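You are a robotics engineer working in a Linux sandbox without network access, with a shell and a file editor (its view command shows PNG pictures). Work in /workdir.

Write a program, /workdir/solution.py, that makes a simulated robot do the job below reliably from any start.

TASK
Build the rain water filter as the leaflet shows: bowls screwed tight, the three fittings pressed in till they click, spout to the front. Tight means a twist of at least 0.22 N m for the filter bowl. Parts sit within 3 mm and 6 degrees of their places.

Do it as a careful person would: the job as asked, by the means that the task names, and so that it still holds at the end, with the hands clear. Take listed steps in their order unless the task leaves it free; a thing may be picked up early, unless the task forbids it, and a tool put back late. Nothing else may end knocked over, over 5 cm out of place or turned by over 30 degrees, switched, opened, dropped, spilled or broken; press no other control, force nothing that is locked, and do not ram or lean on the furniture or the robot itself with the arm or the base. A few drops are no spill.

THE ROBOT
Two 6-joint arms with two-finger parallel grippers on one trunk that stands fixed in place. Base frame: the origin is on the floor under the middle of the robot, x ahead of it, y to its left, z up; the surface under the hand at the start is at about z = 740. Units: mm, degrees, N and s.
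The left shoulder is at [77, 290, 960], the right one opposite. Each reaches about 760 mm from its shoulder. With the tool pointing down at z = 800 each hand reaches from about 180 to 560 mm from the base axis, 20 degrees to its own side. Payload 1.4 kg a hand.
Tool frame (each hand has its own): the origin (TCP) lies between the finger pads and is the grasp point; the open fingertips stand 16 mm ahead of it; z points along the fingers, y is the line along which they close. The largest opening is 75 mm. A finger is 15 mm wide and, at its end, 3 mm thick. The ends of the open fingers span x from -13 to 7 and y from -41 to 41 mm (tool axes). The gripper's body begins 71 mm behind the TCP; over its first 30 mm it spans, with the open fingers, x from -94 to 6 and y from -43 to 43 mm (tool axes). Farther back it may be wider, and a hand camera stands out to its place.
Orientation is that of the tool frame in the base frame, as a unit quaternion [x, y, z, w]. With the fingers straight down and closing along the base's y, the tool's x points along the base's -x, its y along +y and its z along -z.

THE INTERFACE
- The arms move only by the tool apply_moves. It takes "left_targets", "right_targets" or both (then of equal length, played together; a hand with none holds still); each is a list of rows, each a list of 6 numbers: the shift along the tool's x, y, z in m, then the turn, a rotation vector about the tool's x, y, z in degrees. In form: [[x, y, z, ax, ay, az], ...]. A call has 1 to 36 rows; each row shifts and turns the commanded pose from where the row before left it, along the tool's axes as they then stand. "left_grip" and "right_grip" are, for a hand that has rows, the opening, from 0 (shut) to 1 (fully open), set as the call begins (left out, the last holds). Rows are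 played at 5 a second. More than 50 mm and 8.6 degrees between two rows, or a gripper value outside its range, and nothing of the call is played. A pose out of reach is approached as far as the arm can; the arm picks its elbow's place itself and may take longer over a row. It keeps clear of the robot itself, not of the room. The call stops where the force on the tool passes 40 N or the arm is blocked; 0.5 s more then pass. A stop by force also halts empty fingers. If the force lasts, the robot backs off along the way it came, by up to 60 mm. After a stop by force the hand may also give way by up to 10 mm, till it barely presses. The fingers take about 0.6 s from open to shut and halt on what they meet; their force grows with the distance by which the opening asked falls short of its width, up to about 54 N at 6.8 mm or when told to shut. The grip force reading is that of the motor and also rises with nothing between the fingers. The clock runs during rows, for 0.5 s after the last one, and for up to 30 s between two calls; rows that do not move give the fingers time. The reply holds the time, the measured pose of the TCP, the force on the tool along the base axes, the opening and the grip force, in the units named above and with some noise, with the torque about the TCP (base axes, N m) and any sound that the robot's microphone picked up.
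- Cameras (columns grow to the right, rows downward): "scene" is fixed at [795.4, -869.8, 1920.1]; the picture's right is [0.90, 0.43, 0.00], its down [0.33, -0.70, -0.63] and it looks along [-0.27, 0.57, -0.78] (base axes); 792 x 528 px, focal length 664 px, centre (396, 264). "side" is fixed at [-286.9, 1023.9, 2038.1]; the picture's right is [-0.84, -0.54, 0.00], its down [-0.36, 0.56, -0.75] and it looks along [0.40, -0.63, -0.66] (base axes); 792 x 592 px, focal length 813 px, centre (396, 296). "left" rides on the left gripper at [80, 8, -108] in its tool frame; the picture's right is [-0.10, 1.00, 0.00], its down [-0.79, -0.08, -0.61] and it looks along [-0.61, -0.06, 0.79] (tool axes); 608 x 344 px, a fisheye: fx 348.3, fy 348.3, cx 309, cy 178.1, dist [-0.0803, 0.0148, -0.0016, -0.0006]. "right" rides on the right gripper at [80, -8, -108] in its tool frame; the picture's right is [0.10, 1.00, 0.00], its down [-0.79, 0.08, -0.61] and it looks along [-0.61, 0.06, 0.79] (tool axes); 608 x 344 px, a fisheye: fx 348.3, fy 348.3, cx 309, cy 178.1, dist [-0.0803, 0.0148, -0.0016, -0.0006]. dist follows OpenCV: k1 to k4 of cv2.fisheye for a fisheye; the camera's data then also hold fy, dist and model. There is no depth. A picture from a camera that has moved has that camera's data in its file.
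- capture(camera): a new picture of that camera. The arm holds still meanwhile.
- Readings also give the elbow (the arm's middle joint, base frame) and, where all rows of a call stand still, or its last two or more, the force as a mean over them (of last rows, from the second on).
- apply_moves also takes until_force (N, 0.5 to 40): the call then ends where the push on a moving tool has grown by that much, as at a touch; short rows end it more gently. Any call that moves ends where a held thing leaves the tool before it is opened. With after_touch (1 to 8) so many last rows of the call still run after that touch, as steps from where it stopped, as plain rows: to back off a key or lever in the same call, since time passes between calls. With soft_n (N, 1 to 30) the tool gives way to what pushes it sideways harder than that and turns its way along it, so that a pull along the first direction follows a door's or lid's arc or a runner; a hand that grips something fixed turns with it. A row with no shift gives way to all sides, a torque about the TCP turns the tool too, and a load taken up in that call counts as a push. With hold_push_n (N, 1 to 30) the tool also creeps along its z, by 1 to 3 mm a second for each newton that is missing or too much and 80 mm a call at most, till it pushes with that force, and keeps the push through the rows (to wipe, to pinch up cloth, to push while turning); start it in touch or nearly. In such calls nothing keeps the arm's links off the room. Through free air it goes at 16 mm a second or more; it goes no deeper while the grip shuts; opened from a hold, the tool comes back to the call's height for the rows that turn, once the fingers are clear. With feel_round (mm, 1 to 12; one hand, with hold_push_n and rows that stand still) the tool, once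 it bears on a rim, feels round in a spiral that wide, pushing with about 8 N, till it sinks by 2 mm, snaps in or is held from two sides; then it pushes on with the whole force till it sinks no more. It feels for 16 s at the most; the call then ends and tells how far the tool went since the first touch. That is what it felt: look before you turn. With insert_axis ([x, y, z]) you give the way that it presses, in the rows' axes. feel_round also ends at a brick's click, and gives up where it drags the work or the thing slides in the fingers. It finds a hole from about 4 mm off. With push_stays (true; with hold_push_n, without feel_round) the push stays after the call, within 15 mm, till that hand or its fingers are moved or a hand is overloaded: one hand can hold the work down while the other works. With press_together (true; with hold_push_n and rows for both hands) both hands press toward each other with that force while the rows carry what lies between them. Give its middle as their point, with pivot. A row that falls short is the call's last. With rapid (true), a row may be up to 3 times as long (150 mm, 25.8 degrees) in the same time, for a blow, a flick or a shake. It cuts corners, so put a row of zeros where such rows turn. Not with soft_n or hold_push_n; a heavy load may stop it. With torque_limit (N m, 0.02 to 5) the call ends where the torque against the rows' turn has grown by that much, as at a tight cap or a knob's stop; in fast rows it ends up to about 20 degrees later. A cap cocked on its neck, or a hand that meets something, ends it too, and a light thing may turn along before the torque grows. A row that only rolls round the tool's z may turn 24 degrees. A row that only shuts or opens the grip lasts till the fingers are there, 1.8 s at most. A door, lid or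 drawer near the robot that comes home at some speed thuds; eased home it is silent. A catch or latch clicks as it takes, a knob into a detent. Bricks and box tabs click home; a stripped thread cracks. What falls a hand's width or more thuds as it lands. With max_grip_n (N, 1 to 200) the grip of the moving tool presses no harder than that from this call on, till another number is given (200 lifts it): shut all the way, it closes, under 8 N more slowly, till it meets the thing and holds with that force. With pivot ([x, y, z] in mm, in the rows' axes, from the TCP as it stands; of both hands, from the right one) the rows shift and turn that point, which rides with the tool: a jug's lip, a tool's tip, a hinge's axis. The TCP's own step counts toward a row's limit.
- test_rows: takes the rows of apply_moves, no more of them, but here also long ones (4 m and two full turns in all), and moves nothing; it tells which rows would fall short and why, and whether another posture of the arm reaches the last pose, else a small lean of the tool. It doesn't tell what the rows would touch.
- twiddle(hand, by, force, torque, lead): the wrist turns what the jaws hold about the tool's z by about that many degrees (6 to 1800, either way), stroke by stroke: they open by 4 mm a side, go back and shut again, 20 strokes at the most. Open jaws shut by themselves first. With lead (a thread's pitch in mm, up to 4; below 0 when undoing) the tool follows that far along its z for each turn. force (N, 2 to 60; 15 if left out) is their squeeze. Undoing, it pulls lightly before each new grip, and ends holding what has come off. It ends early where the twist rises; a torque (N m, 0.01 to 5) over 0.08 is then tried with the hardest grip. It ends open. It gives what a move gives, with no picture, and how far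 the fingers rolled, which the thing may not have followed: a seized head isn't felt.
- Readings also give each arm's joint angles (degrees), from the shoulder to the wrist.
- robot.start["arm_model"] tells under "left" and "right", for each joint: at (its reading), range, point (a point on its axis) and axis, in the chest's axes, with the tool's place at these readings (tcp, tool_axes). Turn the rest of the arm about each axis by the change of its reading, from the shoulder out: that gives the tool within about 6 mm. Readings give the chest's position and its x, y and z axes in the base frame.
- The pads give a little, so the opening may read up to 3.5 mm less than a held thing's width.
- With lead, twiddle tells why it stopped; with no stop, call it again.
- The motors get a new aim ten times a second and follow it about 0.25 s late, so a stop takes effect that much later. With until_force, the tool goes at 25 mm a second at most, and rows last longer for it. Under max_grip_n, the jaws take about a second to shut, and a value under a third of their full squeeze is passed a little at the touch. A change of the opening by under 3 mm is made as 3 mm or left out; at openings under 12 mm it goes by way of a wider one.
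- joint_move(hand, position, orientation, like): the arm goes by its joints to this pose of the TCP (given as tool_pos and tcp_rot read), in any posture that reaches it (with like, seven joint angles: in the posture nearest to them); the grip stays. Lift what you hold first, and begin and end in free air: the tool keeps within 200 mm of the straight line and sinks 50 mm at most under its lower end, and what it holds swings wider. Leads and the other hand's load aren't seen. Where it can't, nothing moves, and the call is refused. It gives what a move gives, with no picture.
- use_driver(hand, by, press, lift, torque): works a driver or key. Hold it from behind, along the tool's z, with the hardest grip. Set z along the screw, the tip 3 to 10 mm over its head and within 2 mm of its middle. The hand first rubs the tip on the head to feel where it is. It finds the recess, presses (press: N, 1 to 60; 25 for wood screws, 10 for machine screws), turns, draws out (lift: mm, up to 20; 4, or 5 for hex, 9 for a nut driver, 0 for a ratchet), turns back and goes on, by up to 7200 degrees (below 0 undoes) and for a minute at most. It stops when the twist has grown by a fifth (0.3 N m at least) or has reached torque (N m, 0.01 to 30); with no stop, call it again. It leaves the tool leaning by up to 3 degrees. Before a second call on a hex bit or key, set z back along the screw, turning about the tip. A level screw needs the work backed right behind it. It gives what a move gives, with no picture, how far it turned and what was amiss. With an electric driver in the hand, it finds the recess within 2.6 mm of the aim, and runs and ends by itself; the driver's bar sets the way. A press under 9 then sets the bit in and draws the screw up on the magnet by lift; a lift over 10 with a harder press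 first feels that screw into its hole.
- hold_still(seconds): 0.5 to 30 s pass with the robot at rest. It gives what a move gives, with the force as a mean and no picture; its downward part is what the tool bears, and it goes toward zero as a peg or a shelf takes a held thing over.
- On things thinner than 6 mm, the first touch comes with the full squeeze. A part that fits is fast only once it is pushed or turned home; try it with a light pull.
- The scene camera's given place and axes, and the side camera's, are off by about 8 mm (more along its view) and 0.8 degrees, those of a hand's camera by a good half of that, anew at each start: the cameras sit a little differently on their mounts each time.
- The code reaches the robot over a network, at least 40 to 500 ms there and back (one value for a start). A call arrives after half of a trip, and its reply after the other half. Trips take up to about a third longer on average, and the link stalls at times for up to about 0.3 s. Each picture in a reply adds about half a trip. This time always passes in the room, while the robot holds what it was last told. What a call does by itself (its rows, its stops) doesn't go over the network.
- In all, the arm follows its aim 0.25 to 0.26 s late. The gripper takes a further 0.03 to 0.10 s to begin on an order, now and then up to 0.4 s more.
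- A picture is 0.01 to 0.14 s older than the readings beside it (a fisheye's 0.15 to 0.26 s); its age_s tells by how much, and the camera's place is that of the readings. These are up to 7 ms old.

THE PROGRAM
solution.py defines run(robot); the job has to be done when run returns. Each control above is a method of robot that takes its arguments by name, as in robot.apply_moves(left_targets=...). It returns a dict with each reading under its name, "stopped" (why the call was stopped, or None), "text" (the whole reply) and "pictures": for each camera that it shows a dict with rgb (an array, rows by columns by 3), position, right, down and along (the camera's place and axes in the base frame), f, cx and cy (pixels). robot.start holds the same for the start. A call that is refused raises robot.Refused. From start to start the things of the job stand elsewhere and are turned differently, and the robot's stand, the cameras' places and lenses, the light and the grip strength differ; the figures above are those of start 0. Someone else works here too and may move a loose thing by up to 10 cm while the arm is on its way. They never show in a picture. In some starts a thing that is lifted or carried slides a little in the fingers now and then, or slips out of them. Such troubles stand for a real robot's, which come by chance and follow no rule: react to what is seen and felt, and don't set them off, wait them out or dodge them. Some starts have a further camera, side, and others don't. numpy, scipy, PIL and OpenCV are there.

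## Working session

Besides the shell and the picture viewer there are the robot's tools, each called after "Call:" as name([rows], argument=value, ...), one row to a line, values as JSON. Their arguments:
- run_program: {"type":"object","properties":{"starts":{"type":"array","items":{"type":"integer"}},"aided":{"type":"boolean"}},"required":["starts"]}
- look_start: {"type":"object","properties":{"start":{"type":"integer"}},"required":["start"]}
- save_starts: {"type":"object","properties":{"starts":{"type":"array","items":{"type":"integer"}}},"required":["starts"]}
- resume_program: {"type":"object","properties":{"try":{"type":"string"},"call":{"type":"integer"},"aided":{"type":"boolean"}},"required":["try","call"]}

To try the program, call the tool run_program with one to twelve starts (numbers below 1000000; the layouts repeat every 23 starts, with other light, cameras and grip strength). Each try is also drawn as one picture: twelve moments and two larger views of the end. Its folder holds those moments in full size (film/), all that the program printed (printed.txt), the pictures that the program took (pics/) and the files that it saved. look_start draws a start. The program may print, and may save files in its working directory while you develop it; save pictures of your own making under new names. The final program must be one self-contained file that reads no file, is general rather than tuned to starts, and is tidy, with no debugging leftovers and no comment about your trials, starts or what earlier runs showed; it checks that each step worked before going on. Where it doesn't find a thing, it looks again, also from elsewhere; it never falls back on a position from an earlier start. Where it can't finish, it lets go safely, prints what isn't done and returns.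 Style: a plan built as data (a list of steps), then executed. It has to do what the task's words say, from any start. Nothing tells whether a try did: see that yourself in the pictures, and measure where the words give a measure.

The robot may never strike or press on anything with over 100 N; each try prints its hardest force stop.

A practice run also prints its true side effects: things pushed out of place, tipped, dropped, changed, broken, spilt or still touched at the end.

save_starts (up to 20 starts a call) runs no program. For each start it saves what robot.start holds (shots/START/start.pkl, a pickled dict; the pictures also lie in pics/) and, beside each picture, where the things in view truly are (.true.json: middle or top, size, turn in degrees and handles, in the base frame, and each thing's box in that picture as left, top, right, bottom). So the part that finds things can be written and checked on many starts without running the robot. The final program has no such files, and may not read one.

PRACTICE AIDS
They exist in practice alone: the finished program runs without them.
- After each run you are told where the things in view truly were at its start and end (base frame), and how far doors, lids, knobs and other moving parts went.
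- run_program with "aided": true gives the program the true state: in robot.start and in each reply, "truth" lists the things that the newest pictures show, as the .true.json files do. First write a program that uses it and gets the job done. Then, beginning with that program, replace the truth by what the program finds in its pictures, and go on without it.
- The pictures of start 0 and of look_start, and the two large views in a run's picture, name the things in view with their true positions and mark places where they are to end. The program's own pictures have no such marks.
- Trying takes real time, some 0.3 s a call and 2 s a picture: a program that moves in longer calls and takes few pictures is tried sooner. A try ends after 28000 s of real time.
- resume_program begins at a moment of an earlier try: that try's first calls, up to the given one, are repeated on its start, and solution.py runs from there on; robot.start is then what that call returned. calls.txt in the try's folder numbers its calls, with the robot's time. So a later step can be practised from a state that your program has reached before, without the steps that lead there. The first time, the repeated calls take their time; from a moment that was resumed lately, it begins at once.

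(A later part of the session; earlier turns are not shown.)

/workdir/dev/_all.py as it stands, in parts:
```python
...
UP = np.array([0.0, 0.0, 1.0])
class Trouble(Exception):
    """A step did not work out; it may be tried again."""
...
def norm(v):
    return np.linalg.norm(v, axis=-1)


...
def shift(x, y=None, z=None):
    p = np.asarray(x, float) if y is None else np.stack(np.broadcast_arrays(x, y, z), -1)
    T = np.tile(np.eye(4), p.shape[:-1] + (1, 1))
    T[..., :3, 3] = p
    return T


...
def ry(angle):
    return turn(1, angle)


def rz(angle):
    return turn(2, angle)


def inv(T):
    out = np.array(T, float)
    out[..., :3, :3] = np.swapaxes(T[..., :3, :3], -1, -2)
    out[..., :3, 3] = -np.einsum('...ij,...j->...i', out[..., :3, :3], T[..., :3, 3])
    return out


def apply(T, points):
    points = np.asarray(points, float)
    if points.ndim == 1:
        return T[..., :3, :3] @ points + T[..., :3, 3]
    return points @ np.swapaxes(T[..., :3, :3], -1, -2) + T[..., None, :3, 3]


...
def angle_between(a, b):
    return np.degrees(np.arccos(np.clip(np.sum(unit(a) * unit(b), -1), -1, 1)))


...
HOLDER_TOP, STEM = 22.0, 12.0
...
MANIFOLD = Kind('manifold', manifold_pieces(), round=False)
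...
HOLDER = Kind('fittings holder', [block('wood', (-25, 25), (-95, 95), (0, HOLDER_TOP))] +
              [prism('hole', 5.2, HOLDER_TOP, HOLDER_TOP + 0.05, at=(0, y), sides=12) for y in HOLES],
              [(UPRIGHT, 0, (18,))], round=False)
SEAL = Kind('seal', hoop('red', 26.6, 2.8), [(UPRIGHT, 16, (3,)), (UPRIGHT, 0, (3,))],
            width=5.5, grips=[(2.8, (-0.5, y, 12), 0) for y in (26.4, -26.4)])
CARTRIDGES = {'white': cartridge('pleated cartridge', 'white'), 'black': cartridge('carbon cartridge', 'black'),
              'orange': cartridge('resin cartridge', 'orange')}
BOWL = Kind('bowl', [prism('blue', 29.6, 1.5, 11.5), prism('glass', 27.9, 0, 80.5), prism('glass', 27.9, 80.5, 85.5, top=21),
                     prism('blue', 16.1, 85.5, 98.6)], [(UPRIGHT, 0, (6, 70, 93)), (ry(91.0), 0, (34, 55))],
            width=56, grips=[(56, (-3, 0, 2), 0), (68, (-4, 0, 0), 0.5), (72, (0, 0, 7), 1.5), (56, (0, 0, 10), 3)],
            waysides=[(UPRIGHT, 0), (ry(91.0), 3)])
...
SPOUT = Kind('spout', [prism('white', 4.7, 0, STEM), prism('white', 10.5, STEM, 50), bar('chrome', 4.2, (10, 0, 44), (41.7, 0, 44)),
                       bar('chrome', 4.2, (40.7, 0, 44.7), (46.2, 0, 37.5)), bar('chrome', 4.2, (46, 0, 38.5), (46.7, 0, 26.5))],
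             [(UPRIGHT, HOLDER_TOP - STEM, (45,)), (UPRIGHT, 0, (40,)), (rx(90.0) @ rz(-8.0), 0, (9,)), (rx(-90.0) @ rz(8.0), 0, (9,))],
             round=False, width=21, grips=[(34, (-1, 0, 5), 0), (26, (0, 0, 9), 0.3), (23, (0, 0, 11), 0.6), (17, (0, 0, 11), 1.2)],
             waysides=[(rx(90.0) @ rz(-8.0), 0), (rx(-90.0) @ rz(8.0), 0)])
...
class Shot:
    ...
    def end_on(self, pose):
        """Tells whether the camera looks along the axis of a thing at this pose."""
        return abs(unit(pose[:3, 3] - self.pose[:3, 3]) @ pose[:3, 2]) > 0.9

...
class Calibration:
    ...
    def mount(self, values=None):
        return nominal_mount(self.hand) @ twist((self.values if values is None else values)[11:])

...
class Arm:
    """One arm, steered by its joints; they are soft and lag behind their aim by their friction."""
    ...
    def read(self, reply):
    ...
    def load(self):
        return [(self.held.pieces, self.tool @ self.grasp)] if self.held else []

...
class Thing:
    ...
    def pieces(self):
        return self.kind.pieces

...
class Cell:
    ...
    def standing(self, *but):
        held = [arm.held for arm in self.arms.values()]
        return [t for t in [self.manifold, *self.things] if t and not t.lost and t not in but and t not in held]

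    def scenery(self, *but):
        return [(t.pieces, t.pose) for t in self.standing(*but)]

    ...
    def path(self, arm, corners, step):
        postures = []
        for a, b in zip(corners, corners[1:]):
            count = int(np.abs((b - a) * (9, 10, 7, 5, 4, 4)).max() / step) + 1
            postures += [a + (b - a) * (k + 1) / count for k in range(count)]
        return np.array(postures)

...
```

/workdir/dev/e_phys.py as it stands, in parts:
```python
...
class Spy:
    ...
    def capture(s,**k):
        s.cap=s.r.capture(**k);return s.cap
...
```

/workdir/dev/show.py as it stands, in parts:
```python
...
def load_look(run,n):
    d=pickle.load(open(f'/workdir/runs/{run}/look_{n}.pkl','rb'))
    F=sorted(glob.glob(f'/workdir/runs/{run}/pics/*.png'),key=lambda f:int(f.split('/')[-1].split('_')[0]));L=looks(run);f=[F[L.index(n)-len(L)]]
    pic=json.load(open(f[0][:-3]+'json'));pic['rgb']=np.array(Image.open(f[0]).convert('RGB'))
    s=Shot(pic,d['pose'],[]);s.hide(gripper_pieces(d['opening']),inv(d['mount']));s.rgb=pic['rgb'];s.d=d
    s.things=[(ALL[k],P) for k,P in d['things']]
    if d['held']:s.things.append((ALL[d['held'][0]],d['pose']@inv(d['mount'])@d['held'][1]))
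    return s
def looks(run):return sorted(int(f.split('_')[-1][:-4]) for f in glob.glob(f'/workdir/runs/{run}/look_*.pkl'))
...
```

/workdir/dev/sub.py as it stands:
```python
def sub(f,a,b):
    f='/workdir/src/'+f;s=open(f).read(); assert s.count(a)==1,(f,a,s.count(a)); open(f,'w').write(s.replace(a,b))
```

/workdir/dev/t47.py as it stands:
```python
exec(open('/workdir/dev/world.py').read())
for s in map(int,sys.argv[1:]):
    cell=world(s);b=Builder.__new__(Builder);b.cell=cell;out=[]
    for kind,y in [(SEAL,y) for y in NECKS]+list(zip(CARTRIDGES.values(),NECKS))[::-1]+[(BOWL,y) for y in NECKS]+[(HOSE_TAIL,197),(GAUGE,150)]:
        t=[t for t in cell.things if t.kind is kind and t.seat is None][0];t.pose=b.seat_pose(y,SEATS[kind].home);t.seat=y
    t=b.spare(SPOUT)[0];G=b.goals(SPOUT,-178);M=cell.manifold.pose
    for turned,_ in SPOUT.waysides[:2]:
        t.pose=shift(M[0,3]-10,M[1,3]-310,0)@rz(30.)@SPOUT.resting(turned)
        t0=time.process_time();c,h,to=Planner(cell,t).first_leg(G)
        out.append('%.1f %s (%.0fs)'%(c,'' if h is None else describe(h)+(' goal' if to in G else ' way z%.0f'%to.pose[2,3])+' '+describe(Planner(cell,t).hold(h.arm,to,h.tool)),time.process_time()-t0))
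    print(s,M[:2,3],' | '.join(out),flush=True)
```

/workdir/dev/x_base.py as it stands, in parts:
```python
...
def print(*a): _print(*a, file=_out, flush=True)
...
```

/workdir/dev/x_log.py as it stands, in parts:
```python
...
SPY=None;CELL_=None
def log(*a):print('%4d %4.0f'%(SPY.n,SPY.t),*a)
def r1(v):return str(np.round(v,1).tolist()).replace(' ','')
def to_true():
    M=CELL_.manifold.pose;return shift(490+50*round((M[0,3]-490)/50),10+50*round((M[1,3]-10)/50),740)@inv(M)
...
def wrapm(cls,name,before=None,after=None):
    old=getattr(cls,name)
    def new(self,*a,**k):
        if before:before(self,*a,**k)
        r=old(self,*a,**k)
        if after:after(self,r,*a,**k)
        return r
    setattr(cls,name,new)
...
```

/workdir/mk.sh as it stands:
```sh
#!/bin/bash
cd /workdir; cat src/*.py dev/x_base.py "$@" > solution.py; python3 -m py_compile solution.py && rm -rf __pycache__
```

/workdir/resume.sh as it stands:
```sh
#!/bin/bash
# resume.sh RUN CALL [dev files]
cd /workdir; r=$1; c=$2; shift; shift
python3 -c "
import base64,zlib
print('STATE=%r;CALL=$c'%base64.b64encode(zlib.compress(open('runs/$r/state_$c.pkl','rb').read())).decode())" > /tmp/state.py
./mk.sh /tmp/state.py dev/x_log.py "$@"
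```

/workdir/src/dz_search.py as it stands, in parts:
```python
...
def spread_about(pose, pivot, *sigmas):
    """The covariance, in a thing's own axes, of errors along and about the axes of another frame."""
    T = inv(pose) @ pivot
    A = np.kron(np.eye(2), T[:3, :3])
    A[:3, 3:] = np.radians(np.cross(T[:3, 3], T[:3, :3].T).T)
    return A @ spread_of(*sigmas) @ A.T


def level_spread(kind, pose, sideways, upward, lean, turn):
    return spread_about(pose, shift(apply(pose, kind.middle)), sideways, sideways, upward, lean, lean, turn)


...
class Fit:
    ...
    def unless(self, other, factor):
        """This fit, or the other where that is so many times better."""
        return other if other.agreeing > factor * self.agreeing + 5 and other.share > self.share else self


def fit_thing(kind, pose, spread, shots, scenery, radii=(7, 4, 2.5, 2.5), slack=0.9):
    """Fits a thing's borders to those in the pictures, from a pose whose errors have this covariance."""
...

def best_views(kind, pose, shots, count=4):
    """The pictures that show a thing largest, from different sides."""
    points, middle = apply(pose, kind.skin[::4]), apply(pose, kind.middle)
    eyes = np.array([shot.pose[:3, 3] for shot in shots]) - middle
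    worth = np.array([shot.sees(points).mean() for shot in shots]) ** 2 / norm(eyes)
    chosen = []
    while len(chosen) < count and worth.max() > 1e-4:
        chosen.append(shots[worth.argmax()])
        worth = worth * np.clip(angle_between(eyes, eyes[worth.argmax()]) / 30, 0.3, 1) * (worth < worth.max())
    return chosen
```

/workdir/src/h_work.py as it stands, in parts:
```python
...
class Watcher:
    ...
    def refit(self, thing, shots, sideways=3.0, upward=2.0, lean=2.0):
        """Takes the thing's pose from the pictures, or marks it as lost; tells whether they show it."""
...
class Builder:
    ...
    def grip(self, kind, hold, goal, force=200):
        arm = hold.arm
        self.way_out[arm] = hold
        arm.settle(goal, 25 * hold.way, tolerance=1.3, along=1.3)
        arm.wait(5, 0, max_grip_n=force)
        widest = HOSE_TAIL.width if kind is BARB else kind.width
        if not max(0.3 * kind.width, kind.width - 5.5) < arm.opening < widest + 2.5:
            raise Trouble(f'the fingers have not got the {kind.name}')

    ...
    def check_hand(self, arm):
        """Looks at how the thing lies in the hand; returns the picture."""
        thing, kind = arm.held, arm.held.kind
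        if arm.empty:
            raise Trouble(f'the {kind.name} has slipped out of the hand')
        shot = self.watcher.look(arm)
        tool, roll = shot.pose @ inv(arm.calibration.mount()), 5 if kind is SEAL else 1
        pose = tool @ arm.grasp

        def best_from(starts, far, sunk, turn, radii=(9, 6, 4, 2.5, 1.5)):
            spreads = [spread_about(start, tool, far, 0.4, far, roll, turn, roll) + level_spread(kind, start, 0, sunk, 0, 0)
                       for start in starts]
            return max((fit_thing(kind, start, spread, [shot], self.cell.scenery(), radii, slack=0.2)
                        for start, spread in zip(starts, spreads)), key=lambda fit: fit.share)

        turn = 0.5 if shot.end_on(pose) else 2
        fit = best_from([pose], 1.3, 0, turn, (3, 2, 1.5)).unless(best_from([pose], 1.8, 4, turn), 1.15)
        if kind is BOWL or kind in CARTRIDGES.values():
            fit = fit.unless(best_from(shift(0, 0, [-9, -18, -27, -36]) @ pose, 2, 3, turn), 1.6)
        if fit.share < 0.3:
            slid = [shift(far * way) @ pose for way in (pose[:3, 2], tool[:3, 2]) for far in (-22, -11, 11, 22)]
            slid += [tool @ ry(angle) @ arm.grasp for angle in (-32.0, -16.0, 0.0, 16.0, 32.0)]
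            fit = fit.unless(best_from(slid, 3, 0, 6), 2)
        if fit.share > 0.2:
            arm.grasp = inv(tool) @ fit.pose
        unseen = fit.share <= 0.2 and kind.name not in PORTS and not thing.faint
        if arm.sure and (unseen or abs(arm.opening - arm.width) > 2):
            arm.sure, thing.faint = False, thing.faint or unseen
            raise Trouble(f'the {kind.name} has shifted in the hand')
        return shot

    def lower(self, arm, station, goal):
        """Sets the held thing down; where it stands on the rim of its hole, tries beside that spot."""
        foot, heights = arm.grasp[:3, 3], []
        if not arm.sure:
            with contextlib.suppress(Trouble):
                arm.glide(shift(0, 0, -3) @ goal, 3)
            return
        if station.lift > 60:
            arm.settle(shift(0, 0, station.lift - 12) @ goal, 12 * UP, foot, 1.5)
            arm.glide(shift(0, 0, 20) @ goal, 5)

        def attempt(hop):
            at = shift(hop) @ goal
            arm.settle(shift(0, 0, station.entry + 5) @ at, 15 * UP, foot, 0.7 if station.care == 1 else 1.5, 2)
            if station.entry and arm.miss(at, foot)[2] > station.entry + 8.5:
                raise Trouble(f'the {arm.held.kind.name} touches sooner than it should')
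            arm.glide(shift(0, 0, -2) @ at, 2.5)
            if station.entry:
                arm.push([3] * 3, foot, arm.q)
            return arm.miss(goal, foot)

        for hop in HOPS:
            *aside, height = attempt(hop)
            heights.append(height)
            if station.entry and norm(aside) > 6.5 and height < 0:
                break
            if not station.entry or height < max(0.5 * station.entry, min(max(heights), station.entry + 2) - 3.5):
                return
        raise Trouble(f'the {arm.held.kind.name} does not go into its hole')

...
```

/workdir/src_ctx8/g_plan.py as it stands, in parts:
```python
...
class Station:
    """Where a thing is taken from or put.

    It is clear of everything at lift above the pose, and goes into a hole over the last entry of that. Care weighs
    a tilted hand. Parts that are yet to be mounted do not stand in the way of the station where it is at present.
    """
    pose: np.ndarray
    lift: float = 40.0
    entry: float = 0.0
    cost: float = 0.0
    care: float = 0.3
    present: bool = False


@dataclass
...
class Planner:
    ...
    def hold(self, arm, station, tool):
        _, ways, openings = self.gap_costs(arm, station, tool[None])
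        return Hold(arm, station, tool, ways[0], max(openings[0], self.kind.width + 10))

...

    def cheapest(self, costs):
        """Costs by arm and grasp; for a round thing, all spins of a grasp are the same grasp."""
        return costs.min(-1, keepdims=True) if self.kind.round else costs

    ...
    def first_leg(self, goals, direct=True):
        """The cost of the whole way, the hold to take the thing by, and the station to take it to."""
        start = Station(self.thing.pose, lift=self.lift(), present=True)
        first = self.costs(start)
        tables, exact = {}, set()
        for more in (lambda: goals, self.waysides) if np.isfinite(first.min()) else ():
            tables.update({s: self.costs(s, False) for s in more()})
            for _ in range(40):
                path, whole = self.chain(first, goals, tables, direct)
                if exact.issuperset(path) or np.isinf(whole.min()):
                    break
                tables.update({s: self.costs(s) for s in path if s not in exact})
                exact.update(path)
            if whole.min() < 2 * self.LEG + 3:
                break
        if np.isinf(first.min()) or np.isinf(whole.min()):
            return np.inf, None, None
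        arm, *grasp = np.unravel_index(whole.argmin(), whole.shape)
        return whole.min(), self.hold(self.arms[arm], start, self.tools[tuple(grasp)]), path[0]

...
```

```bash
cd /workdir; python3 - <<'E'
exec(open('/workdir/dev/sub.py').read())
s=open('/workdir/src/h_work.py').read()
a=s.index("        tool, roll = shot.pose @ inv(arm.calibration.mount()), 5");b=s.index("        if fit.share > 0.2:\n            arm.grasp")
s=s[:a]+"""        tool = shot.pose @ inv(arm.calibration.mount())
        fit = fit_in_hand(kind, tool, arm.grasp, shot, self.cell.scenery())
"""+s[b:]
open('/workdir/src/h_work.py','w').write(s)
sub('dz_search.py','''def best_views(kind''','''def fit_in_hand(kind, tool, grasp, shot, scenery):
    """Fits a held thing to the hand's picture; it may have sunk between the fingers or turned about them."""
    pose, roll = tool @ grasp, 5 if kind is SEAL else 1

    def best_from(starts, far, sunk, turn, radii=(9, 6, 4, 2.5, 1.5)):
        spreads = [spread_about(start, tool, far, 0.4, far, roll, turn, roll) + level_spread(kind, start, 0, sunk, 0, 0)
                   for start in starts]
        return max((fit_thing(kind, start, spread, [shot], scenery, radii, slack=0.2) for start, spread in zip(starts, spreads)),
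                   key=lambda fit: fit.share)

    turn = 0.5 if shot.end_on(pose) else 2
    fit = best_from([pose], 1.3, 0, turn, (3, 2, 1.5)).unless(best_from([pose], 1.8, 4, turn), 1.15)
    if kind is BOWL or kind in CARTRIDGES.values():
        fit = fit.unless(best_from(shift(0, 0, [-9, -18, -27, -36]) @ pose, 2, 3, turn), 1.6)
    if fit.share < 0.3:
        slid = [shift(far * way) @ pose for way in (pose[:3, 2], tool[:3, 2]) for far in (-22, -11, 11, 22)]
        slid += [tool @ ry(angle) @ grasp for angle in (-32.0, -16.0, 0.0, 16.0, 32.0)]
        fit = fit.unless(best_from(slid, 3, 0, 6), 2)
    return fit


def best_views(kind''')
E
cat > dev/t48.py <<'E'
exec(open('/workdir/dev/t42.py').read())
import re
NAMES={'seal':'rubber seal','bowl':'filter bowl','gauge':'pressure gauge','spout':'outlet spout'}
def cases(name,prefixes=('026','029','035','036','038','039')):
  for run in sorted(os.path.basename(r) for p in prefixes for r in glob.glob(f'/workdir/runs/{p}_*')):
    if not os.path.exists(f'/workdir/runs/{run}/film.png'):continue
    txt=open(f'/workdir/runs/{run}/out.txt').read();first=True
    off=np.median([eval(x) for x in re.findall(r"\('[a-z ]+', '(\[[^]]*\])'\)",txt)],0);off=np.round(off/50)*50
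    for n in looks(run)[15:]:
        d=pickle.load(open(f'/workdir/runs/{run}/look_{n}.pkl','rb'))
        if not d['held']:first=True
        if not d['held'] or d['held'][0]!=name or not re.search(r'^ *%d +\d+   inhand'%n,txt,8) or not first:continue
        first=False
        s=load_look(run,n);kind,pose=s.things[-1];tool=d['pose']@inv(d['mount']);M=d['M']
        M0=shift(490+50*round((M[0,3]-490)/50),10+50*round((M[1,3]-10)/50),740)@shift(off)
        T=[(apply(M@inv(M0),t['centre']),t['tilt']) for t in d['truth'] or [] if t['name']==NAMES.get(kind.name,kind.name)]
        if T:yield (run,n,s,kind,pose,tool,[(MANIFOLD.pieces,M)]+[(k.pieces,Q) for k,Q in s.things[:-1]],*min(T,key=lambda c:norm(c[0]-apply(pose,kind.middle))))
def centre(kind,P):
    c=apply(P,kind.corners);return apply(P,kind.middle)
if sys.argv[1:]==['spout']:
  for run,n,s,kind,pose,tool,scen,c,tilt in cases('spout'):
    o='%-12s %4d %s err0 %4.1f dtilt %3.0f'%(run,n,'E' if s.end_on(pose) else ' ',norm(c-apply(pose,kind.middle)),tilt-angle_between(pose[:3,2],UP))
    for col in('white','glass'):
        for p in SPOUT.pieces[:2]:p.colour=col
        F=fit_in_hand(kind,tool,inv(tool)@pose,s,scen)
        o+=' | %3d/%3d err %4.1f dtilt %3.0f'%(F.agreeing,F.expected,norm(c-apply(F.pose,kind.middle)),tilt-angle_between(F.pose[:3,2],UP))
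    print(o)
E
export OMP_NUM_THREADS=1 OPENBLAS_NUM_THREADS=1; time python3 dev/t48.py spout
```

```text
026_start11   758 E err0  5.4 dtilt   1 |  32/ 67 err 14.9 dtilt -26 |  12/ 55 err  3.8 dtilt   1
026_start14   691   err0  1.2 dtilt   1 |  62/119 err  0.7 dtilt   0 |  61/118 err  0.7 dtilt   0
026_start15   703   err0  0.6 dtilt   0 |  21/ 68 err  1.3 dtilt  -0 |   9/ 41 err  1.1 dtilt   0
026_start16   820   err0  1.4 dtilt   0 |  58/135 err  1.5 dtilt  -0 |  59/135 err  1.8 dtilt  -0
026_start16   843 E err0  3.9 dtilt   1 |  34/ 96 err  3.1 dtilt   1 |  30/ 93 err  2.7 dtilt  -0
026_start4    798   err0  0.4 dtilt   1 |  31/ 92 err  0.8 dtilt   0 |  30/103 err  0.8 dtilt   1
029_start17   833   err0  2.2 dtilt  -0 |  48/ 91 err  1.2 dtilt   0 |  51/ 91 err  1.3 dtilt   0
029_start17   856 E err0  2.7 dtilt   0 |  45/ 95 err  2.3 dtilt   0 |  49/ 96 err  2.3 dtilt   0
029_start18   780   err0  1.4 dtilt  -1 |  54/ 90 err  0.8 dtilt  -1 |  53/ 90 err  0.9 dtilt  -1
029_start18   802 E err0  1.5 dtilt   0 |  37/104 err  1.3 dtilt   0 |  35/104 err  1.3 dtilt   0
029_start19   731   err0  2.3 dtilt  -1 |  52/131 err  3.0 dtilt   1 |  54/129 err  3.3 dtilt   1
029_start19   751 E err0  1.4 dtilt   2 |  44/ 95 err  1.1 dtilt   1 |  46/ 95 err  1.2 dtilt   1
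029_start20   715   err0  1.0 dtilt   0 |  61/143 err  1.2 dtilt   1 |  62/143 err  1.2 dtilt   1
029_start20   739 E err0  6.1 dtilt   0 |  35/112 err  4.6 dtilt   0 |  76/120 err  4.2 dtilt  -9
029_start20   858 E err0 16.7 dtilt   1 |  33/133 err 16.8 dtilt   1 |  18/118 err 17.2 dtilt   1
029_start22   857   err0  1.1 dtilt   2 |  21/ 99 err  1.2 dtilt   0 |  21/115 err  1.2 dtilt   0
035_start12   759   err0  7.1 dtilt  -0 |  16/ 75 err  3.6 dtilt   1 |   4/ 37 err  6.6 dtilt  -1
035_start21   739 E err0  7.1 dtilt  22 |  24/ 87 err  5.5 dtilt  21 |  22/ 91 err  5.5 dtilt  21
035_start21   785   err0  0.7 dtilt   1 |  32/121 err  1.4 dtilt   0 |  31/135 err  0.7 dtilt   1
035_start31   776 E err0  4.4 dtilt   0 |  42/ 85 err  3.4 dtilt   0 |  43/ 84 err  3.4 dtilt   0
035_start34   731 E err0 11.1 dtilt  13 |  34/ 81 err 10.3 dtilt   8 |  24/ 54 err  2.1 dtilt  -1
035_start34   781   err0  1.0 dtilt   1 |  58/110 err  0.8 dtilt   0 |  58/122 err  0.7 dtilt   0
035_start41   838   err0  3.1 dtilt   1 |  10/ 69 err  3.4 dtilt   1 |  10/ 43 err  3.2 dtilt   1
035_start41   869   err0  2.2 dtilt   2 |  55/115 err  1.9 dtilt   1 |  63/114 err  1.9 dtilt   1
036_start26   695 E err0  2.9 dtilt   1 |  38/ 95 err  2.6 dtilt   0 |  32/ 90 err  2.6 dtilt   0
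036_start46   721   err0  1.3 dtilt   1 |  62/115 err  1.4 dtilt   1 |  66/116 err  1.4 dtilt   1
036_start47   764   err0  1.9 dtilt   2 |  59/117 err  1.2 dtilt   1 |  61/116 err  1.2 dtilt   1
036_start48   708   err0  2.2 dtilt   0 |  18/ 67 err  2.4 dtilt   0 |  15/ 40 err  2.2 dtilt   0
036_start50   884   err0  2.6 dtilt   1 |  51/105 err  3.9 dtilt  -1 |  56/122 err  5.2 dtilt  -1
036_start50  1026 E err0 27.5 dtilt   1 |  30/108 err 27.9 dtilt   1 |  24/107 err 27.4 dtilt   1
036_start51   725   err0  5.6 dtilt   2 |  11/ 75 err  4.3 dtilt   1 |  10/ 45 err  4.3 dtilt   1
036_start51   754   err0  1.2 dtilt   1 |  52/112 err  1.1 dtilt   0 |  54/118 err  1.2 dtilt   1
036_start52   717   err0  2.2 dtilt   1 |  53/105 err  1.8 dtilt   1 |  53/105 err  1.8 dtilt   1
036_start53   724   err0  2.5 dtilt   2 |  12/ 66 err  3.8 dtilt   1 |   6/ 40 err  4.1 dtilt   2
038_start55   730 E err0  2.6 dtilt   1 |  32/ 87 err  1.8 dtilt  -0 |  33/ 87 err  1.8 dtilt  -0
038_start60   915   err0  1.8 dtilt   1 |  56/113 err  1.0 dtilt  -0 |  61/111 err  1.1 dtilt  -0
039_start56   725   err0  2.8 dtilt   0 |  11/ 50 err  2.4 dtilt  -0 |  12/ 64 err  2.3 dtilt  -0
039_start57   759 E err0  2.6 dtilt  -0 |  25/ 79 err  1.3 dtilt  -0 |  24/ 80 err  1.4 dtilt  -0
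039_start57   790   err0  0.8 dtilt   2 |  37/103 err  0.7 dtilt   0 |  37/115 err  0.6 dtilt   0
039_start58   764   err0  5.2 dtilt   0 |  30/ 78 err  3.6 dtilt  -1 |  14/ 41 err  4.0 dtilt  -1
039_start59   689   err0  1.7 dtilt   2 |  60/111 err  0.9 dtilt   1 |  60/111 err  0.8 dtilt   1
039_start60   725   err0  1.8 dtilt   1 |  49/104 err  1.1 dtilt  -0 |  53/104 err  1.0 dtilt  -0
039_start61   709   err0  1.2 dtilt   0 |  22/ 70 err  1.8 dtilt  -0 |  14/ 44 err  1.6 dtilt   1
039_start62   704   err0  6.5 dtilt   0 |  48/122 err  7.3 dtilt  -0 |  54/123 err  7.0 dtilt  -0
039_start62   728 E err0  2.2 dtilt   0 |  42/ 88 err  2.9 dtilt   0 |  43/ 88 err  2.9 dtilt   0
039_start67   820 E err0  7.8 dtilt  21 |  33/ 91 err 16.5 dtilt  21 |  40/102 err 17.4 dtilt  19
real	0m29.887s
user	0m29.189s
sys	0m0.248s
```

```bash
cd /workdir; export OMP_NUM_THREADS=1 OPENBLAS_NUM_THREADS=1; grep -n -A14 "take spout" runs/035_start21/out.txt | head -40 | cut -c1-190; grep -h -A4 "take spout" runs/03[5689]*/out.txt | grep -E "take|gripped|inhand" | cut -c1-170 | grep -A2 -E "take.*tilt(2[0-9]|3[0-9]) " | head -60
```

```text
153: 723 1864  take spout r q[5,44,97,56,106,-37] tilt22 roll-1 o43
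154- 730 1890   aim at[380,-336,775] tilt1 yaw135 | true-est[1.9,2.6,0.9] tilt0 yaw136 139/236
155- 735 1901   gripped 19.5 miss [0.2,0.3,-0.5] 
156- 739 1914   inhand [0.0] [0.0,0.0,0.0] 7/73 10/74 o19.5 at[585,-289,837] tilt0 yaw-15 | true-est[0.4,-5.5,-4.5] tilt22 yaw-12 bias None
157- 739 1914   lower r q[-7,64,51,62,69,99] tilt22 roll0 o43 to [590.0,-268.0,776.9]
158- 747 1932    push 3 [-1.1,-180.2,36.9] F [1.8,0.2,5.4]
159- 747 1932    down [-1.1,-2.2,0.0] F [1.8,0.2,5.4]
160- 752 1941   confirm at[585,-288,802] tilt1 yaw-11 | true-est[-1.0,-6.8,-3.9] tilt22 yaw-11 35/85
161- 752 1941 == press spout -178.0 cpu97
162- 752 1941   astray -78.6 at[585,-288,802] tilt1 yaw-11 | true-est[-1.0,-6.8,-3.9] tilt22 yaw-11 35/85
163- 756 1957   aim at[586,-288,802] tilt0 yaw-11 | true-est[-2.0,-7.2,-4.4] tilt22 yaw-11 35/85
164- 759 1963   gripped 19.5 miss [0.4,-0.9,0.6] r q[-6,65,47,63,46,-82] tilt45 roll0 o33
165- 760 1968   astray -78.6 at[585,-288,802] tilt1 yaw-11 | true-est[-1.0,-6.8,-3.9] tilt22 yaw-11 35/85
166- 765 1976  SEEK spout at[570,-268,801] tilt0 yaw-90 | true-est[-7.8,-1.0,-2.9] tilt21 yaw-89 25/103
167- 771 1991   found at[562,-269,798] tilt19 yaw-89 | true-est[-0.3,-0.3,-0.2] tilt21 yaw-89 191/283
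--
171: 773 1997  take spout r q[4,36,109,-14,92,4] tilt48 roll1 o43
172- 777 2013   aim at[563,-268,799] tilt21 yaw-90 | true-est[-0.9,-0.8,-1.1] tilt21 yaw-89 109/159
173- 782 2024   gripped 19.8 miss [1.2,-0.3,1.1] 
174- 785 2032   inhand [0.0] [0.0,0.0,0.0] 47/128 14/115 o19.8 at[570,-267,836] tilt0 yaw-89 | true-est[0.4,-0.6,-0.0] tilt1 yaw-89 bias [0.3,-0.3,0.3]
175- 785 2032   lower r q[4,47,79,24,93,4] tilt30 roll0 o33 to [590.0,-268.0,776.9]
176- 789 2042    push 3 [-0.8,-177.5,35.9] F [0.3,-0.9,5.5]
177- 789 2042    down [-1.1,0.8,-1.3] F [0.3,-0.9,5.5]
178- 794 2050   confirm at[570,-273,801] tilt2 yaw-79 | true-est[-0.9,4.7,-0.1] tilt2 yaw-91 57/81
179- 794 2050 == press spout -178.0 cpu107
180- 794 2050   astray -10.5 at[570,-273,801] tilt2 yaw-79 | true-est[-0.9,4.7,-0.1] tilt2 yaw-91 57/81
181- 796 2055   aim at[570,-272,801] tilt0 yaw-79 | true-est[-1.1,3.7,-0.5] tilt2 yaw-91 57/81
182- 801 2066   gripped 19.5 miss [0.9,0.3,0.3] r q[3,55,62,42,82,-21] tilt22 roll0 o33
183- 802 2068   astray -10.5 at[570,-273,801] tilt2 yaw-79 | true-est[-0.9,4.7,-0.1] tilt2 yaw-91 57/81
184- 803 2068   astray 12.4 at[570,-264,801] tilt4 yaw-102 | true-est[-1.0,-0.2,-0.1] tilt2 yaw-101 48/118
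185- 804 2071   astray 12.4 at[570,-264,801] tilt4 yaw-102 | true-est[-1.0,-0.2,-0.1] tilt2 yaw-101 48/118
 733 1612  take spout r q[-9,66,66,75,77,-22] tilt30 roll20 o33
 756 1662   gripped 19.4 miss [-1.6,-0.6,1.4] 
 759 1671   inhand [0.9] [4.0,-0.2,0.9] 16/70 26/76 o19.4 at[476,-258,828] tilt2 yaw-135 | true-est[-0.3,0.7,-3.1] tilt1 yaw-133 bias None
 723 1864  take spout r q[5,44,97,56,106,-37] tilt22 roll-1 o43
 735 1901   gripped 19.5 miss [0.2,0.3,-0.5] 
 739 1914   inhand [0.0] [0.0,0.0,0.0] 7/73 10/74 o19.5 at[585,-289,837] tilt0 yaw-15 | true-est[0.4,-5.5,-4.5] tilt22 yaw-12 bias None
--
 760 1641  take spout r q[-7,46,96,50,127,101] tilt37 roll-6 o43
 773 1671   gripped 19.3 miss [1.2,-1.4,-0.4] 
 776 1680   inhand [-0.1] [-1.1,-0.1,-0.1] 44/86 41/84 o19.3 at[521,-215,835] tilt1 yaw-104 | true-est[1.1,-0.3,-3.4] tilt1 yaw-103 bias None
 720 1525  take spout r q[-10,49,95,61,78,20] tilt28 roll5 o43
 728 1550   gripped 19.7 miss [-0.1,1.3,-0.6] 
 731 1559   inhand [-5.1] [-4.4,-0.1,19.5] 12/68 3/70 o19.7 at[590,-286,815] tilt5 yaw-15 | true-est[-3.9,-1.4,9.2] tilt14 yaw-26 bias None
--
 769 1634  take spout r q[4,39,98,4,90,-5] tilt39 roll-5 o33 back
 778 1654   gripped 19.7 miss [-1.0,-0.2,-0.1] 
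 781 1661   inhand [-0.4] [0.2,0.0,0.4] 59/110 61/114 o19.7 at[570,-267,835] tilt1 yaw-89 | true-est[-0.8,-0.1,-0.2] tilt1 yaw-90 bias [0.1,-0.2,0.5]
 825 1859  take spout r q[6,44,108,49,79,10] tilt23 roll6 o43
 834 1890   gripped 19.6 miss [-1.1,-0.3,0.1] 
 838 1902   inhand [-0.8] [0.7,-0.1,-0.1] 25/70 18/72 o19.6 at[518,-164,832] tilt1 yaw-104 | true-est[1.3,-0.4,-2.0] tilt2 yaw-103 bias None
--
 678 1556  take spout r q[-22,14,153,-9,73,-52] tilt30 roll-7 o33
 691 1592   gripped 19.6 miss [-4.1,5.5,-1.2] 
 695 1607   inhand [-0.0] [-0.2,-0.2,-1.3] 42/98 38/91 o19.6 at[521,-313,834] tilt1 yaw-119 | true-est[0.1,-0.5,-2.8] tilt1 yaw-119 bias None
--
 692 1585  take spout r q[-27,38,121,45,82,3] tilt23 roll7 o43
 705 1621   gripped 19.7 miss [-0.6,-0.5,0.2] 
 708 1631   inhand [0.7] [-0.4,0.2,-0.0] 23/67 25/66 o19.7 at[474,-259,834] tilt1 yaw-120 | true-est[-0.8,-0.9,-2.1] tilt1 yaw-118 bias None
--
1010 2279  take spout r q[-36,53,81,51,127,68] tilt34 roll-17 o33
1023 2316   gripped 19.4 miss [1.2,-1.1,0.6] 
1026 2326   inhand [-0.0] [-1.8,0.1,0.4] 28/100 18/132 o19.4 at[552,-327,826] tilt1 yaw44 | true-est[-26.9,-0.2,-3.0] tilt2 yaw-38 bias None
 709 1611  take spout r q[-5,30,137,30,72,33] tilt23 roll6 o43
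 721 1645   gripped 19.8 miss [-1.6,1.8,0.9] 
 725 1657   inhand [0.1] [1.6,0.3,0.4] 21/80 13/81 o19.7 at[469,-162,832] tilt1 yaw-104 | true-est[1.4,-1.8,-3.4] tilt2 yaw-103 bias None
--
 710 1741  take spout r q[-7,59,77,71,84,-6] tilt23 roll6 o43
 721 1779   gripped 19.7 miss [-0.2,-1.7,1.0] 
 724 1789   inhand [-0.2] [0.4,0.5,-0.6] 12/69 11/72 o19.7 at[472,-259,833] tilt0 yaw-119 | true-est[-0.6,-0.1,-1.9] tilt2 yaw-117 bias None
--
 669 1822  take spout r q[-13,63,68,70,74,40] tilt22 roll-1 o43
 710 1615  take spout r q[-35,51,92,57,89,-18] tilt23 roll7 o43
 722 1650   gripped 19.6 miss [-1.1,0.8,-0.7] 
 725 1658   inhand [0.1] [1.5,0.4,0.1] 12/51 19/49 o19.6 at[527,-356,833] tilt1 yaw-133 | true-est[0.8,-0.5,-1.3] tilt1 yaw-134 bias None
 744 1720  take spout r q[-10,49,95,61,78,20] tilt28 roll5 o43
 756 1753   gripped 19.5 miss [0.9,1.3,0.2] 
 759 1762   inhand [0.1] [2.5,-0.6,1.3] 12/60 1/73 o19.5 at[594,-284,838] tilt2 yaw-17 | true-est[1.1,-0.6,0.0] tilt2 yaw-15 bias None
 778 1799  take spout r q[0,60,52,57,68,-63] tilt25 roll-1 o43
 787 1821   gripped 19.8 miss [-0.4,-1.0,-0.5] 
 790 1829   inhand [1.6] [-0.5,0.7,-0.7] 37/103 30/103 o19.8 at[570,-271,835] tilt2 yaw-76 | true-est[-0.5,0.0,-0.4] tilt2 yaw-77 bias [0.4,-0.6,0.5]
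 750 1655  take spout r q[-10,66,66,75,77,-22] tilt30 roll21 o33
 761 1690   gripped 19.4 miss [-1.6,-1.7,1.1] 
 764 1698   inhand [0.8] [1.8,0.1,0.1] 36/78 34/79 o19.4 at[476,-257,831] tilt2 yaw-135 | true-est[0.0,1.1,-3.5] tilt1 yaw-135 bias None
--
 694 1709  take spout r q[-13,57,80,59,69,35] tilt23 roll7 o43
 705 1743   gripped 19.7 miss [-0.6,-1.1,-0.1] 
 709 1756   inhand [0.2] [-0.8,-0.1,0.1] 32/70 36/69 o19.7 at[524,-208,835] tilt1 yaw-123 | true-est[-0.3,-49.8,-1.7] tilt1 yaw-121 bias None
--
 801 2074  take spout r q[5,43,98,54,106,-39] tilt22 roll-1 o43
 816 2114   gripped 19.8 miss [-0.8,2.2,-2.3] 
```

```bash
cd /workdir; python3 - <<'E'
exec(open('/workdir/dev/sub.py').read())
sub('g_plan.py',"""    a tilted hand. Parts that are yet to be mounted do not stand in the way of the station where it is at present.
    \"\"\"""","""    a tilted hand. Parts that are yet to be mounted do not stand in the way of the station where it is at present.
    Base is the loose thing, if any, that the hole is in.
    \"\"\"""")
sub('g_plan.py',"""    present: bool = False
""","""    present: bool = False
    base: Thing = None
""")
sub('g_plan.py',"""    def cheapest(self, costs):""","""    def holes(self):
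        \"\"\"The holder's holes, where the spout can be stood up to be taken from another side.\"\"\"
        return [Station(base.pose @ shift(0, y, HOLDER_TOP - STEM) @ rz(yaw), entry=STEM, cost=5, care=1, base=base)
                for base in self.cell.standing() if base.kind is HOLDER and self.kind is SPOUT
                for y in HOLES for yaw in range(0, 360, 30)]

    def cheapest(self, costs):""")
sub('g_plan.py',"(lambda: goals, self.waysides) if","(lambda: goals, self.waysides, self.holes) if")
sub('h_work.py',"""        self.way_out[arm] = hold
        self.lower(arm, hold.station,""","""        if base := hold.station.base:
            was = base.pose
            if not self.watcher.refit(base, [shot], 3, 0.3, 0.2):
                raise Trouble(f'the {base.kind.name} is not where it was')
            tool = shift(apply(base.pose @ inv(was), tool[:3, 3]) - tool[:3, 3]) @ tool
        self.way_out[arm] = hold
        self.lower(arm, hold.station,""")
sub('h_work.py',"""            if station.entry and norm(aside) > 6.5 and height < 0:
                break
""","""            if station.entry and height < (0 if norm(aside) > 6.5 else -8):
                arm.sure = False
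                break
""")
E
export OMP_NUM_THREADS=1 OPENBLAS_NUM_THREADS=1;(python3 dev/t47.py 0 1 2 5 6 & python3 dev/t47.py 8 10 11 18 21 22; wait); grep -h "down \[" runs/03[569]*/out.txt | awk '{gsub(/[][]/,"",$4);split($4,a,",");print int(a[3]-.5)}' | sort -n | uniq -c | tr '\n' ' '
```

```text
8 [540. -40.] 13.4 r q[60 59 33] tilt31 roll21 o33 goal r q[ 23  24 -72] tilt67 roll0 o43 back (3s) | 19.5 r q[ -4 125  54] tilt45 roll6 o33 back way z750 r q[ 27 134 -79] tilt45 roll0 o43 back (10s)
0 [ 490. -140.] 13.9 r q[71 61 18] tilt31 roll21 o33 goal r q[ 11  24 -70] tilt67 roll0 o43 back (4s) | 19.5 r q[-20 116  39] tilt45 roll6 o33 way z750 r q[ 48 121 -38] tilt45 roll0 o43 back (16s)
10 [ 540. -190.] 16.3 r q[47 88 32] tilt10 roll6 o43 way z751 r q[ 55  83 -96] tilt10 roll6 o43 (4s) | 19.5 r q[-13 113  35] tilt45 roll6 o33 back way z750 r q[ 32 133 -69] tilt45 roll0 o43 back (12s)
1 [ 540. -140.] 15.9 r q[54 84 36] tilt7 roll6 o43 way z751 r q[24 91 96] tilt7 roll6 o43 (6s) | 21.1 r q[  6 128  38] tilt45 roll-7 o43 way z750 r q[ 11 135 -90] tilt45 roll0 o43 back (12s)
11 [590. -90.] 16.3 r q[49 90 45] tilt10 roll6 o43 way z751 r q[ 56  83 -95] tilt10 roll6 o43 (5s) | 20.0 r q[ -1 122  48] tilt45 roll6 o33 back way z750 r q[  7 135 -93] tilt45 roll0 o43 back (10s)
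2 [490. -90.] 11.4 r q[71 72 31] tilt23 roll6 o43 goal r q[ 38  23 -92] tilt67 roll0 o43 back (4s) | 19.5 r q[-17 121  46] tilt45 roll6 o33 way z750 r q[ 53 126 -46] tilt45 roll0 o43 back (12s)
18 [540.  10.] 11.1 r q[70 69 44] tilt23 roll6 o43 goal r q[ 56  23 -95] tilt67 roll0 o43 back (4s) | 19.7 r q[  3 129  63] tilt45 roll6 o33 back way z750 r q[ 40 134 -72] tilt45 roll0 o43 back (11s)
5 [490.  10.] 10.8 r q[57 69 43] tilt23 roll6 o43 goal r q[ 46  23 -95] tilt67 roll0 o43 back (1s) | 20.2 r q[ -3 129  64] tilt45 roll6 o33 back way z750 r q[44 52 52] tilt45 roll0 o43 back (13s)
21 [590. -90.] 16.3 r q[49 90 45] tilt10 roll6 o43 way z751 r q[ 56  83 -95] tilt10 roll6 o43 (5s) | 20.0 r q[ -1 122  48] tilt45 roll6 o33 back way z750 r q[ 15 135 -91] tilt45 roll0 o43 back (9s)
22 [590.  10.] 16.7 r q[54 86 54] tilt7 roll6 o43 way z751 r q[ 54  90 -94] tilt7 roll6 o43 (5s) | 20.1 r q[ 10 128  61] tilt45 roll6 o33 back way z750 r q[ 45 133 -69] tilt45 roll0 o43 back (9s)
6 [540. -90.] 13.9 r q[72 60 27] tilt31 roll21 o33 goal r q[ 43  23 -87] tilt67 roll0 o43 back (4s) | 19.4 r q[ -9 122  47] tilt45 roll6 o33 back way z750 r q[ 22 135 -80] tilt45 roll0 o43 back (14s)
      2 -13       1 -4       4 -3      40 -2      72 -1      84 0      32 1      27 2      15 3      11 4      10 5       1 7 
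```

```bash
cd /workdir; python3 - <<'E'
exec(open('/workdir/dev/sub.py').read())
sub('h_work.py',"""            tool = shift(apply(base.pose @ inv(was), tool[:3, 3]) - tool[:3, 3]) @ tool
""","""            tool = base.pose @ inv(was) @ tool
""")
E
./resume.sh 039_start67 847
```

```text
(no output)
```

Call:
resume_program(try="runs/039_start67", call=847, aided=true)

```text
start 67: the program ran to its end; ended at 2406 s after 78 calls; force stops 0; side effects: none; picture: runs/040_start67/film.png
truly, at the start (base frame, mm): rubber seal middle [365.0, 104.0, 759.0], turned -79.0 degrees; pleated cartridge middle [516.0, 104.0, 781.0], turned -49.0 degrees; rubber seal middle [382.0, 16.0, 759.0], turned -79.0 degrees; carbon cartridge middle [457.0, 337.0, 781.0], turned -32.0 degrees; rubber seal middle [399.0, -73.0, 759.0], turned -79.0 degrees; resin cartridge middle [486.0, -19.0, 781.0], turned 48.0 degrees; filter bowl middle [660.0, -358.0, 768.0], turned 100.0 degrees; filter bowl middle [613.0, -523.0, 789.0], turned -105.0 degrees; filter bowl middle [515.0, -413.0, 789.0], turned -112.0 degrees; hose tail middle [472.0, -228.0, 750.0], turned -77.0 degrees; pressure gauge middle [447.0, -498.0, 760.0], turned -66.0 degrees; outlet spout middle [382.0, -333.0, 776.0], turned 136.0 degrees; seal rest middle [382.0, 16.0, 748.0], turned -79.0 degrees; fittings holder middle [404.0, -281.0, 751.0], turned -95.0 degrees
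truly, at the end (base frame, mm): rubber seal middle [590.0, -100.0, 775.0], turned -98.0 degrees; pleated cartridge middle [589.0, -5.0, 813.0], turned -64.0 degrees; rubber seal middle [590.0, -6.0, 775.0], turned -46.0 degrees; carbon cartridge middle [589.0, -100.0, 813.0], turned -116.0 degrees; rubber seal middle [590.0, -195.0, 775.0], turned -83.0 degrees; resin cartridge middle [591.0, -195.0, 813.0], turned 25.0 degrees; filter bowl middle [590.0, -195.0, 827.0], turned -177.0 degrees; filter bowl middle [590.0, -100.0, 827.0], turned -112.0 degrees; filter bowl middle [590.0, -5.0, 827.0], turned -128.0 degrees; hose tail middle [590.0, 107.0, 798.0], turned -160.0 degrees; pressure gauge middle [590.0, 60.0, 794.0], turned 172.0 degrees; outlet spout middle [569.0, -267.0, 800.0], turned -92.0 degrees; fittings holder middle [405.0, -282.0, 751.0], turned -96.0 degrees
```

```bash
cd /workdir; cut -c1-190 runs/040_start67/out.txt
```

```text
 848 2204 == place spout -178.0 cpu1
 848 2204  take spout r q[-11,46,104,-15,96,4] tilt45 roll-1 o43
 852 2228   aim at[582,-400,750] tilt90 yaw162 | true-est[-2.8,3.2,-2.4] tilt90 yaw-107 99/238
 858 2241   gripped 19.5 miss [2.0,0.2,0.0] 
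 862 2254   inhand [0.1] [-0.3,-0.2,0.7] 42/92 38/91 o19.5 at[390,-225,812] tilt0 yaw-63 | true-est[-0.9,1.1,1.2] tilt2 yaw-64 bias [-0.5,-1.6,-0.6]
 862 2254   lower r q[39,49,105,38,133,-70] tilt44 roll0 o43 back to [408.8,-218.7,749.9]
 870 2272    push 3 [-181.6,-129.5,13.6] F [-4.3,-6.4,6.1]
 870 2272    down [-0.6,0.7,4.2] F [-4.3,-6.4,6.1]
 877 2289   confirm at[389,-227,774] tilt7 yaw-64 | true-est[0.0,-0.6,-0.5] tilt8 yaw-63 130/208
 877 2289  take spout r q[10,20,132,1,77,-27] tilt29 roll-1 o43
 882 2303   aim at[390,-227,773] tilt8 yaw-63 | true-est[-1.0,-1.2,0.6] tilt8 yaw-63 132/193
 885 2310   gripped 19.5 miss [0.4,-0.7,-1.2] 
 888 2321   inhand [1.3] [0.9,-0.9,-1.3] 57/103 58/109 o19.5 at[569,-271,837] tilt2 yaw-88 | true-est[0.2,0.3,-1.5] tilt1 yaw-88 bias [0.3,-0.2,0.2]
 888 2321   lower r q[3,54,63,40,86,-10] tilt22 roll0 o33 to [590.0,-268.0,776.9]
 899 2345    push 3 [-0.7,-178.8,37.0] F [-1.2,-0.5,5.4]
 899 2345    down [-1.0,-0.6,-0.1] F [-1.2,-0.5,5.4]
 906 2360   confirm at[569,-268,801] tilt2 yaw-88 | true-est[-0.4,0.1,-0.4] tilt2 yaw-89 135/184
 906 2360 == press spout -178.0 cpu19
 906 2360   astray -1.3 at[569,-268,801] tilt2 yaw-88 | true-est[-0.4,0.1,-0.4] tilt2 yaw-89 135/184
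 908 2367   aim at[570,-268,802] tilt0 yaw-88 | true-est[-1.0,0.3,-1.1] tilt2 yaw-89 135/184
 915 2382   gripped 19.5 miss [0.6,-0.6,0.6] r q[3,54,63,40,86,-12] tilt22 roll0 o33
 916 2384   astray -1.3 at[569,-268,801] tilt2 yaw-88 | true-est[-0.4,0.1,-0.4] tilt2 yaw-89 135/184
 917 2384   astray 0.9 at[570,-268,802] tilt2 yaw-90 | true-est[-0.7,0.2,-0.5] tilt1 yaw-92 56/115
 918 2388    push 6 [-0.2,-178.8,36.2] F [1.3,-0.4,8.9]
 919 2390    push 12 [-0.2,-177.3,36.0] F [-3.3,-1.2,7.8]
 920 2392 heard: snap
 920 2392    push 17 [-0.1,-176.8,34.9] F [0.4,-1.0,8.6]
The filter is built.
 925 2406 END pics 12 cpu20
```

```bash
cd /workdir; cat > dev/x_rot.py <<'E'
def peek(tag,a):
    SPY.capture(camera=a.hand);log('  PEEK',tag,[(t['centre'],t['tilt'],t['yaw']) for t in SPY.truth if 'spout' in t['name']],'tool',r1((to_true()@a.tool)[:3,3]),'tilt%d'%angle_between(a.tool[:3,2],-UP),'F',r1(a.force))
wrapm(Builder,'grip',None,lambda b,r,k,h,*x:peek('gripped',h.arm))
wrapm(Builder,'take',None,lambda b,r,t,h:peek('lifted',h.arm))
_follow=Arm.follow
def follow(a,postures,*x,**k):
    if a.held and len(postures)>9:
        for i in range(0,len(postures),4):_follow(a,postures[i:i+4],*x,**k);peek('way',a)
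    else:_follow(a,postures,*x,**k)
Arm.follow=follow
E
./resume.sh 039_start67 801 dev/x_rot.py
```

```text
(no output)
```

Call:
resume_program(try="runs/039_start67", call=801, aided=true)

```text
start 67: the program ran to its end; ended at 2595 s after 233 calls; force stops 0; side effects: none; picture: runs/041_start67/film.png
truly, at the start (base frame, mm): rubber seal middle [365.0, 104.0, 759.0], turned -79.0 degrees; pleated cartridge middle [516.0, 104.0, 781.0], turned -49.0 degrees; rubber seal middle [382.0, 16.0, 759.0], turned -79.0 degrees; carbon cartridge middle [457.0, 337.0, 781.0], turned -32.0 degrees; rubber seal middle [399.0, -73.0, 759.0], turned -79.0 degrees; resin cartridge middle [486.0, -19.0, 781.0], turned 48.0 degrees; filter bowl middle [660.0, -358.0, 768.0], turned 100.0 degrees; filter bowl middle [613.0, -523.0, 789.0], turned -105.0 degrees; filter bowl middle [515.0, -413.0, 789.0], turned -112.0 degrees; hose tail middle [472.0, -228.0, 750.0], turned -77.0 degrees; pressure gauge middle [447.0, -498.0, 760.0], turned -66.0 degrees; outlet spout middle [382.0, -333.0, 776.0], turned 136.0 degrees; seal rest middle [382.0, 16.0, 748.0], turned -79.0 degrees; fittings holder middle [404.0, -281.0, 751.0], turned -95.0 degrees
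truly, at the end (base frame, mm): rubber seal middle [590.0, -100.0, 775.0], turned -98.0 degrees; pleated cartridge middle [589.0, -5.0, 813.0], turned -64.0 degrees; rubber seal middle [590.0, -6.0, 775.0], turned -46.0 degrees; carbon cartridge middle [589.0, -100.0, 813.0], turned -116.0 degrees; rubber seal middle [590.0, -195.0, 775.0], turned -83.0 degrees; resin cartridge middle [591.0, -195.0, 813.0], turned 25.0 degrees; filter bowl middle [590.0, -195.0, 827.0], turned -177.0 degrees; filter bowl middle [590.0, -100.0, 827.0], turned -112.0 degrees; filter bowl middle [590.0, -5.0, 827.0], turned -128.0 degrees; hose tail middle [590.0, 107.0, 798.0], turned -160.0 degrees; pressure gauge middle [590.0, 60.0, 794.0], turned 172.0 degrees; outlet spout middle [569.0, -268.0, 800.0], turned -90.0 degrees; fittings holder middle [404.0, -281.0, 751.0], turned -95.0 degrees
```

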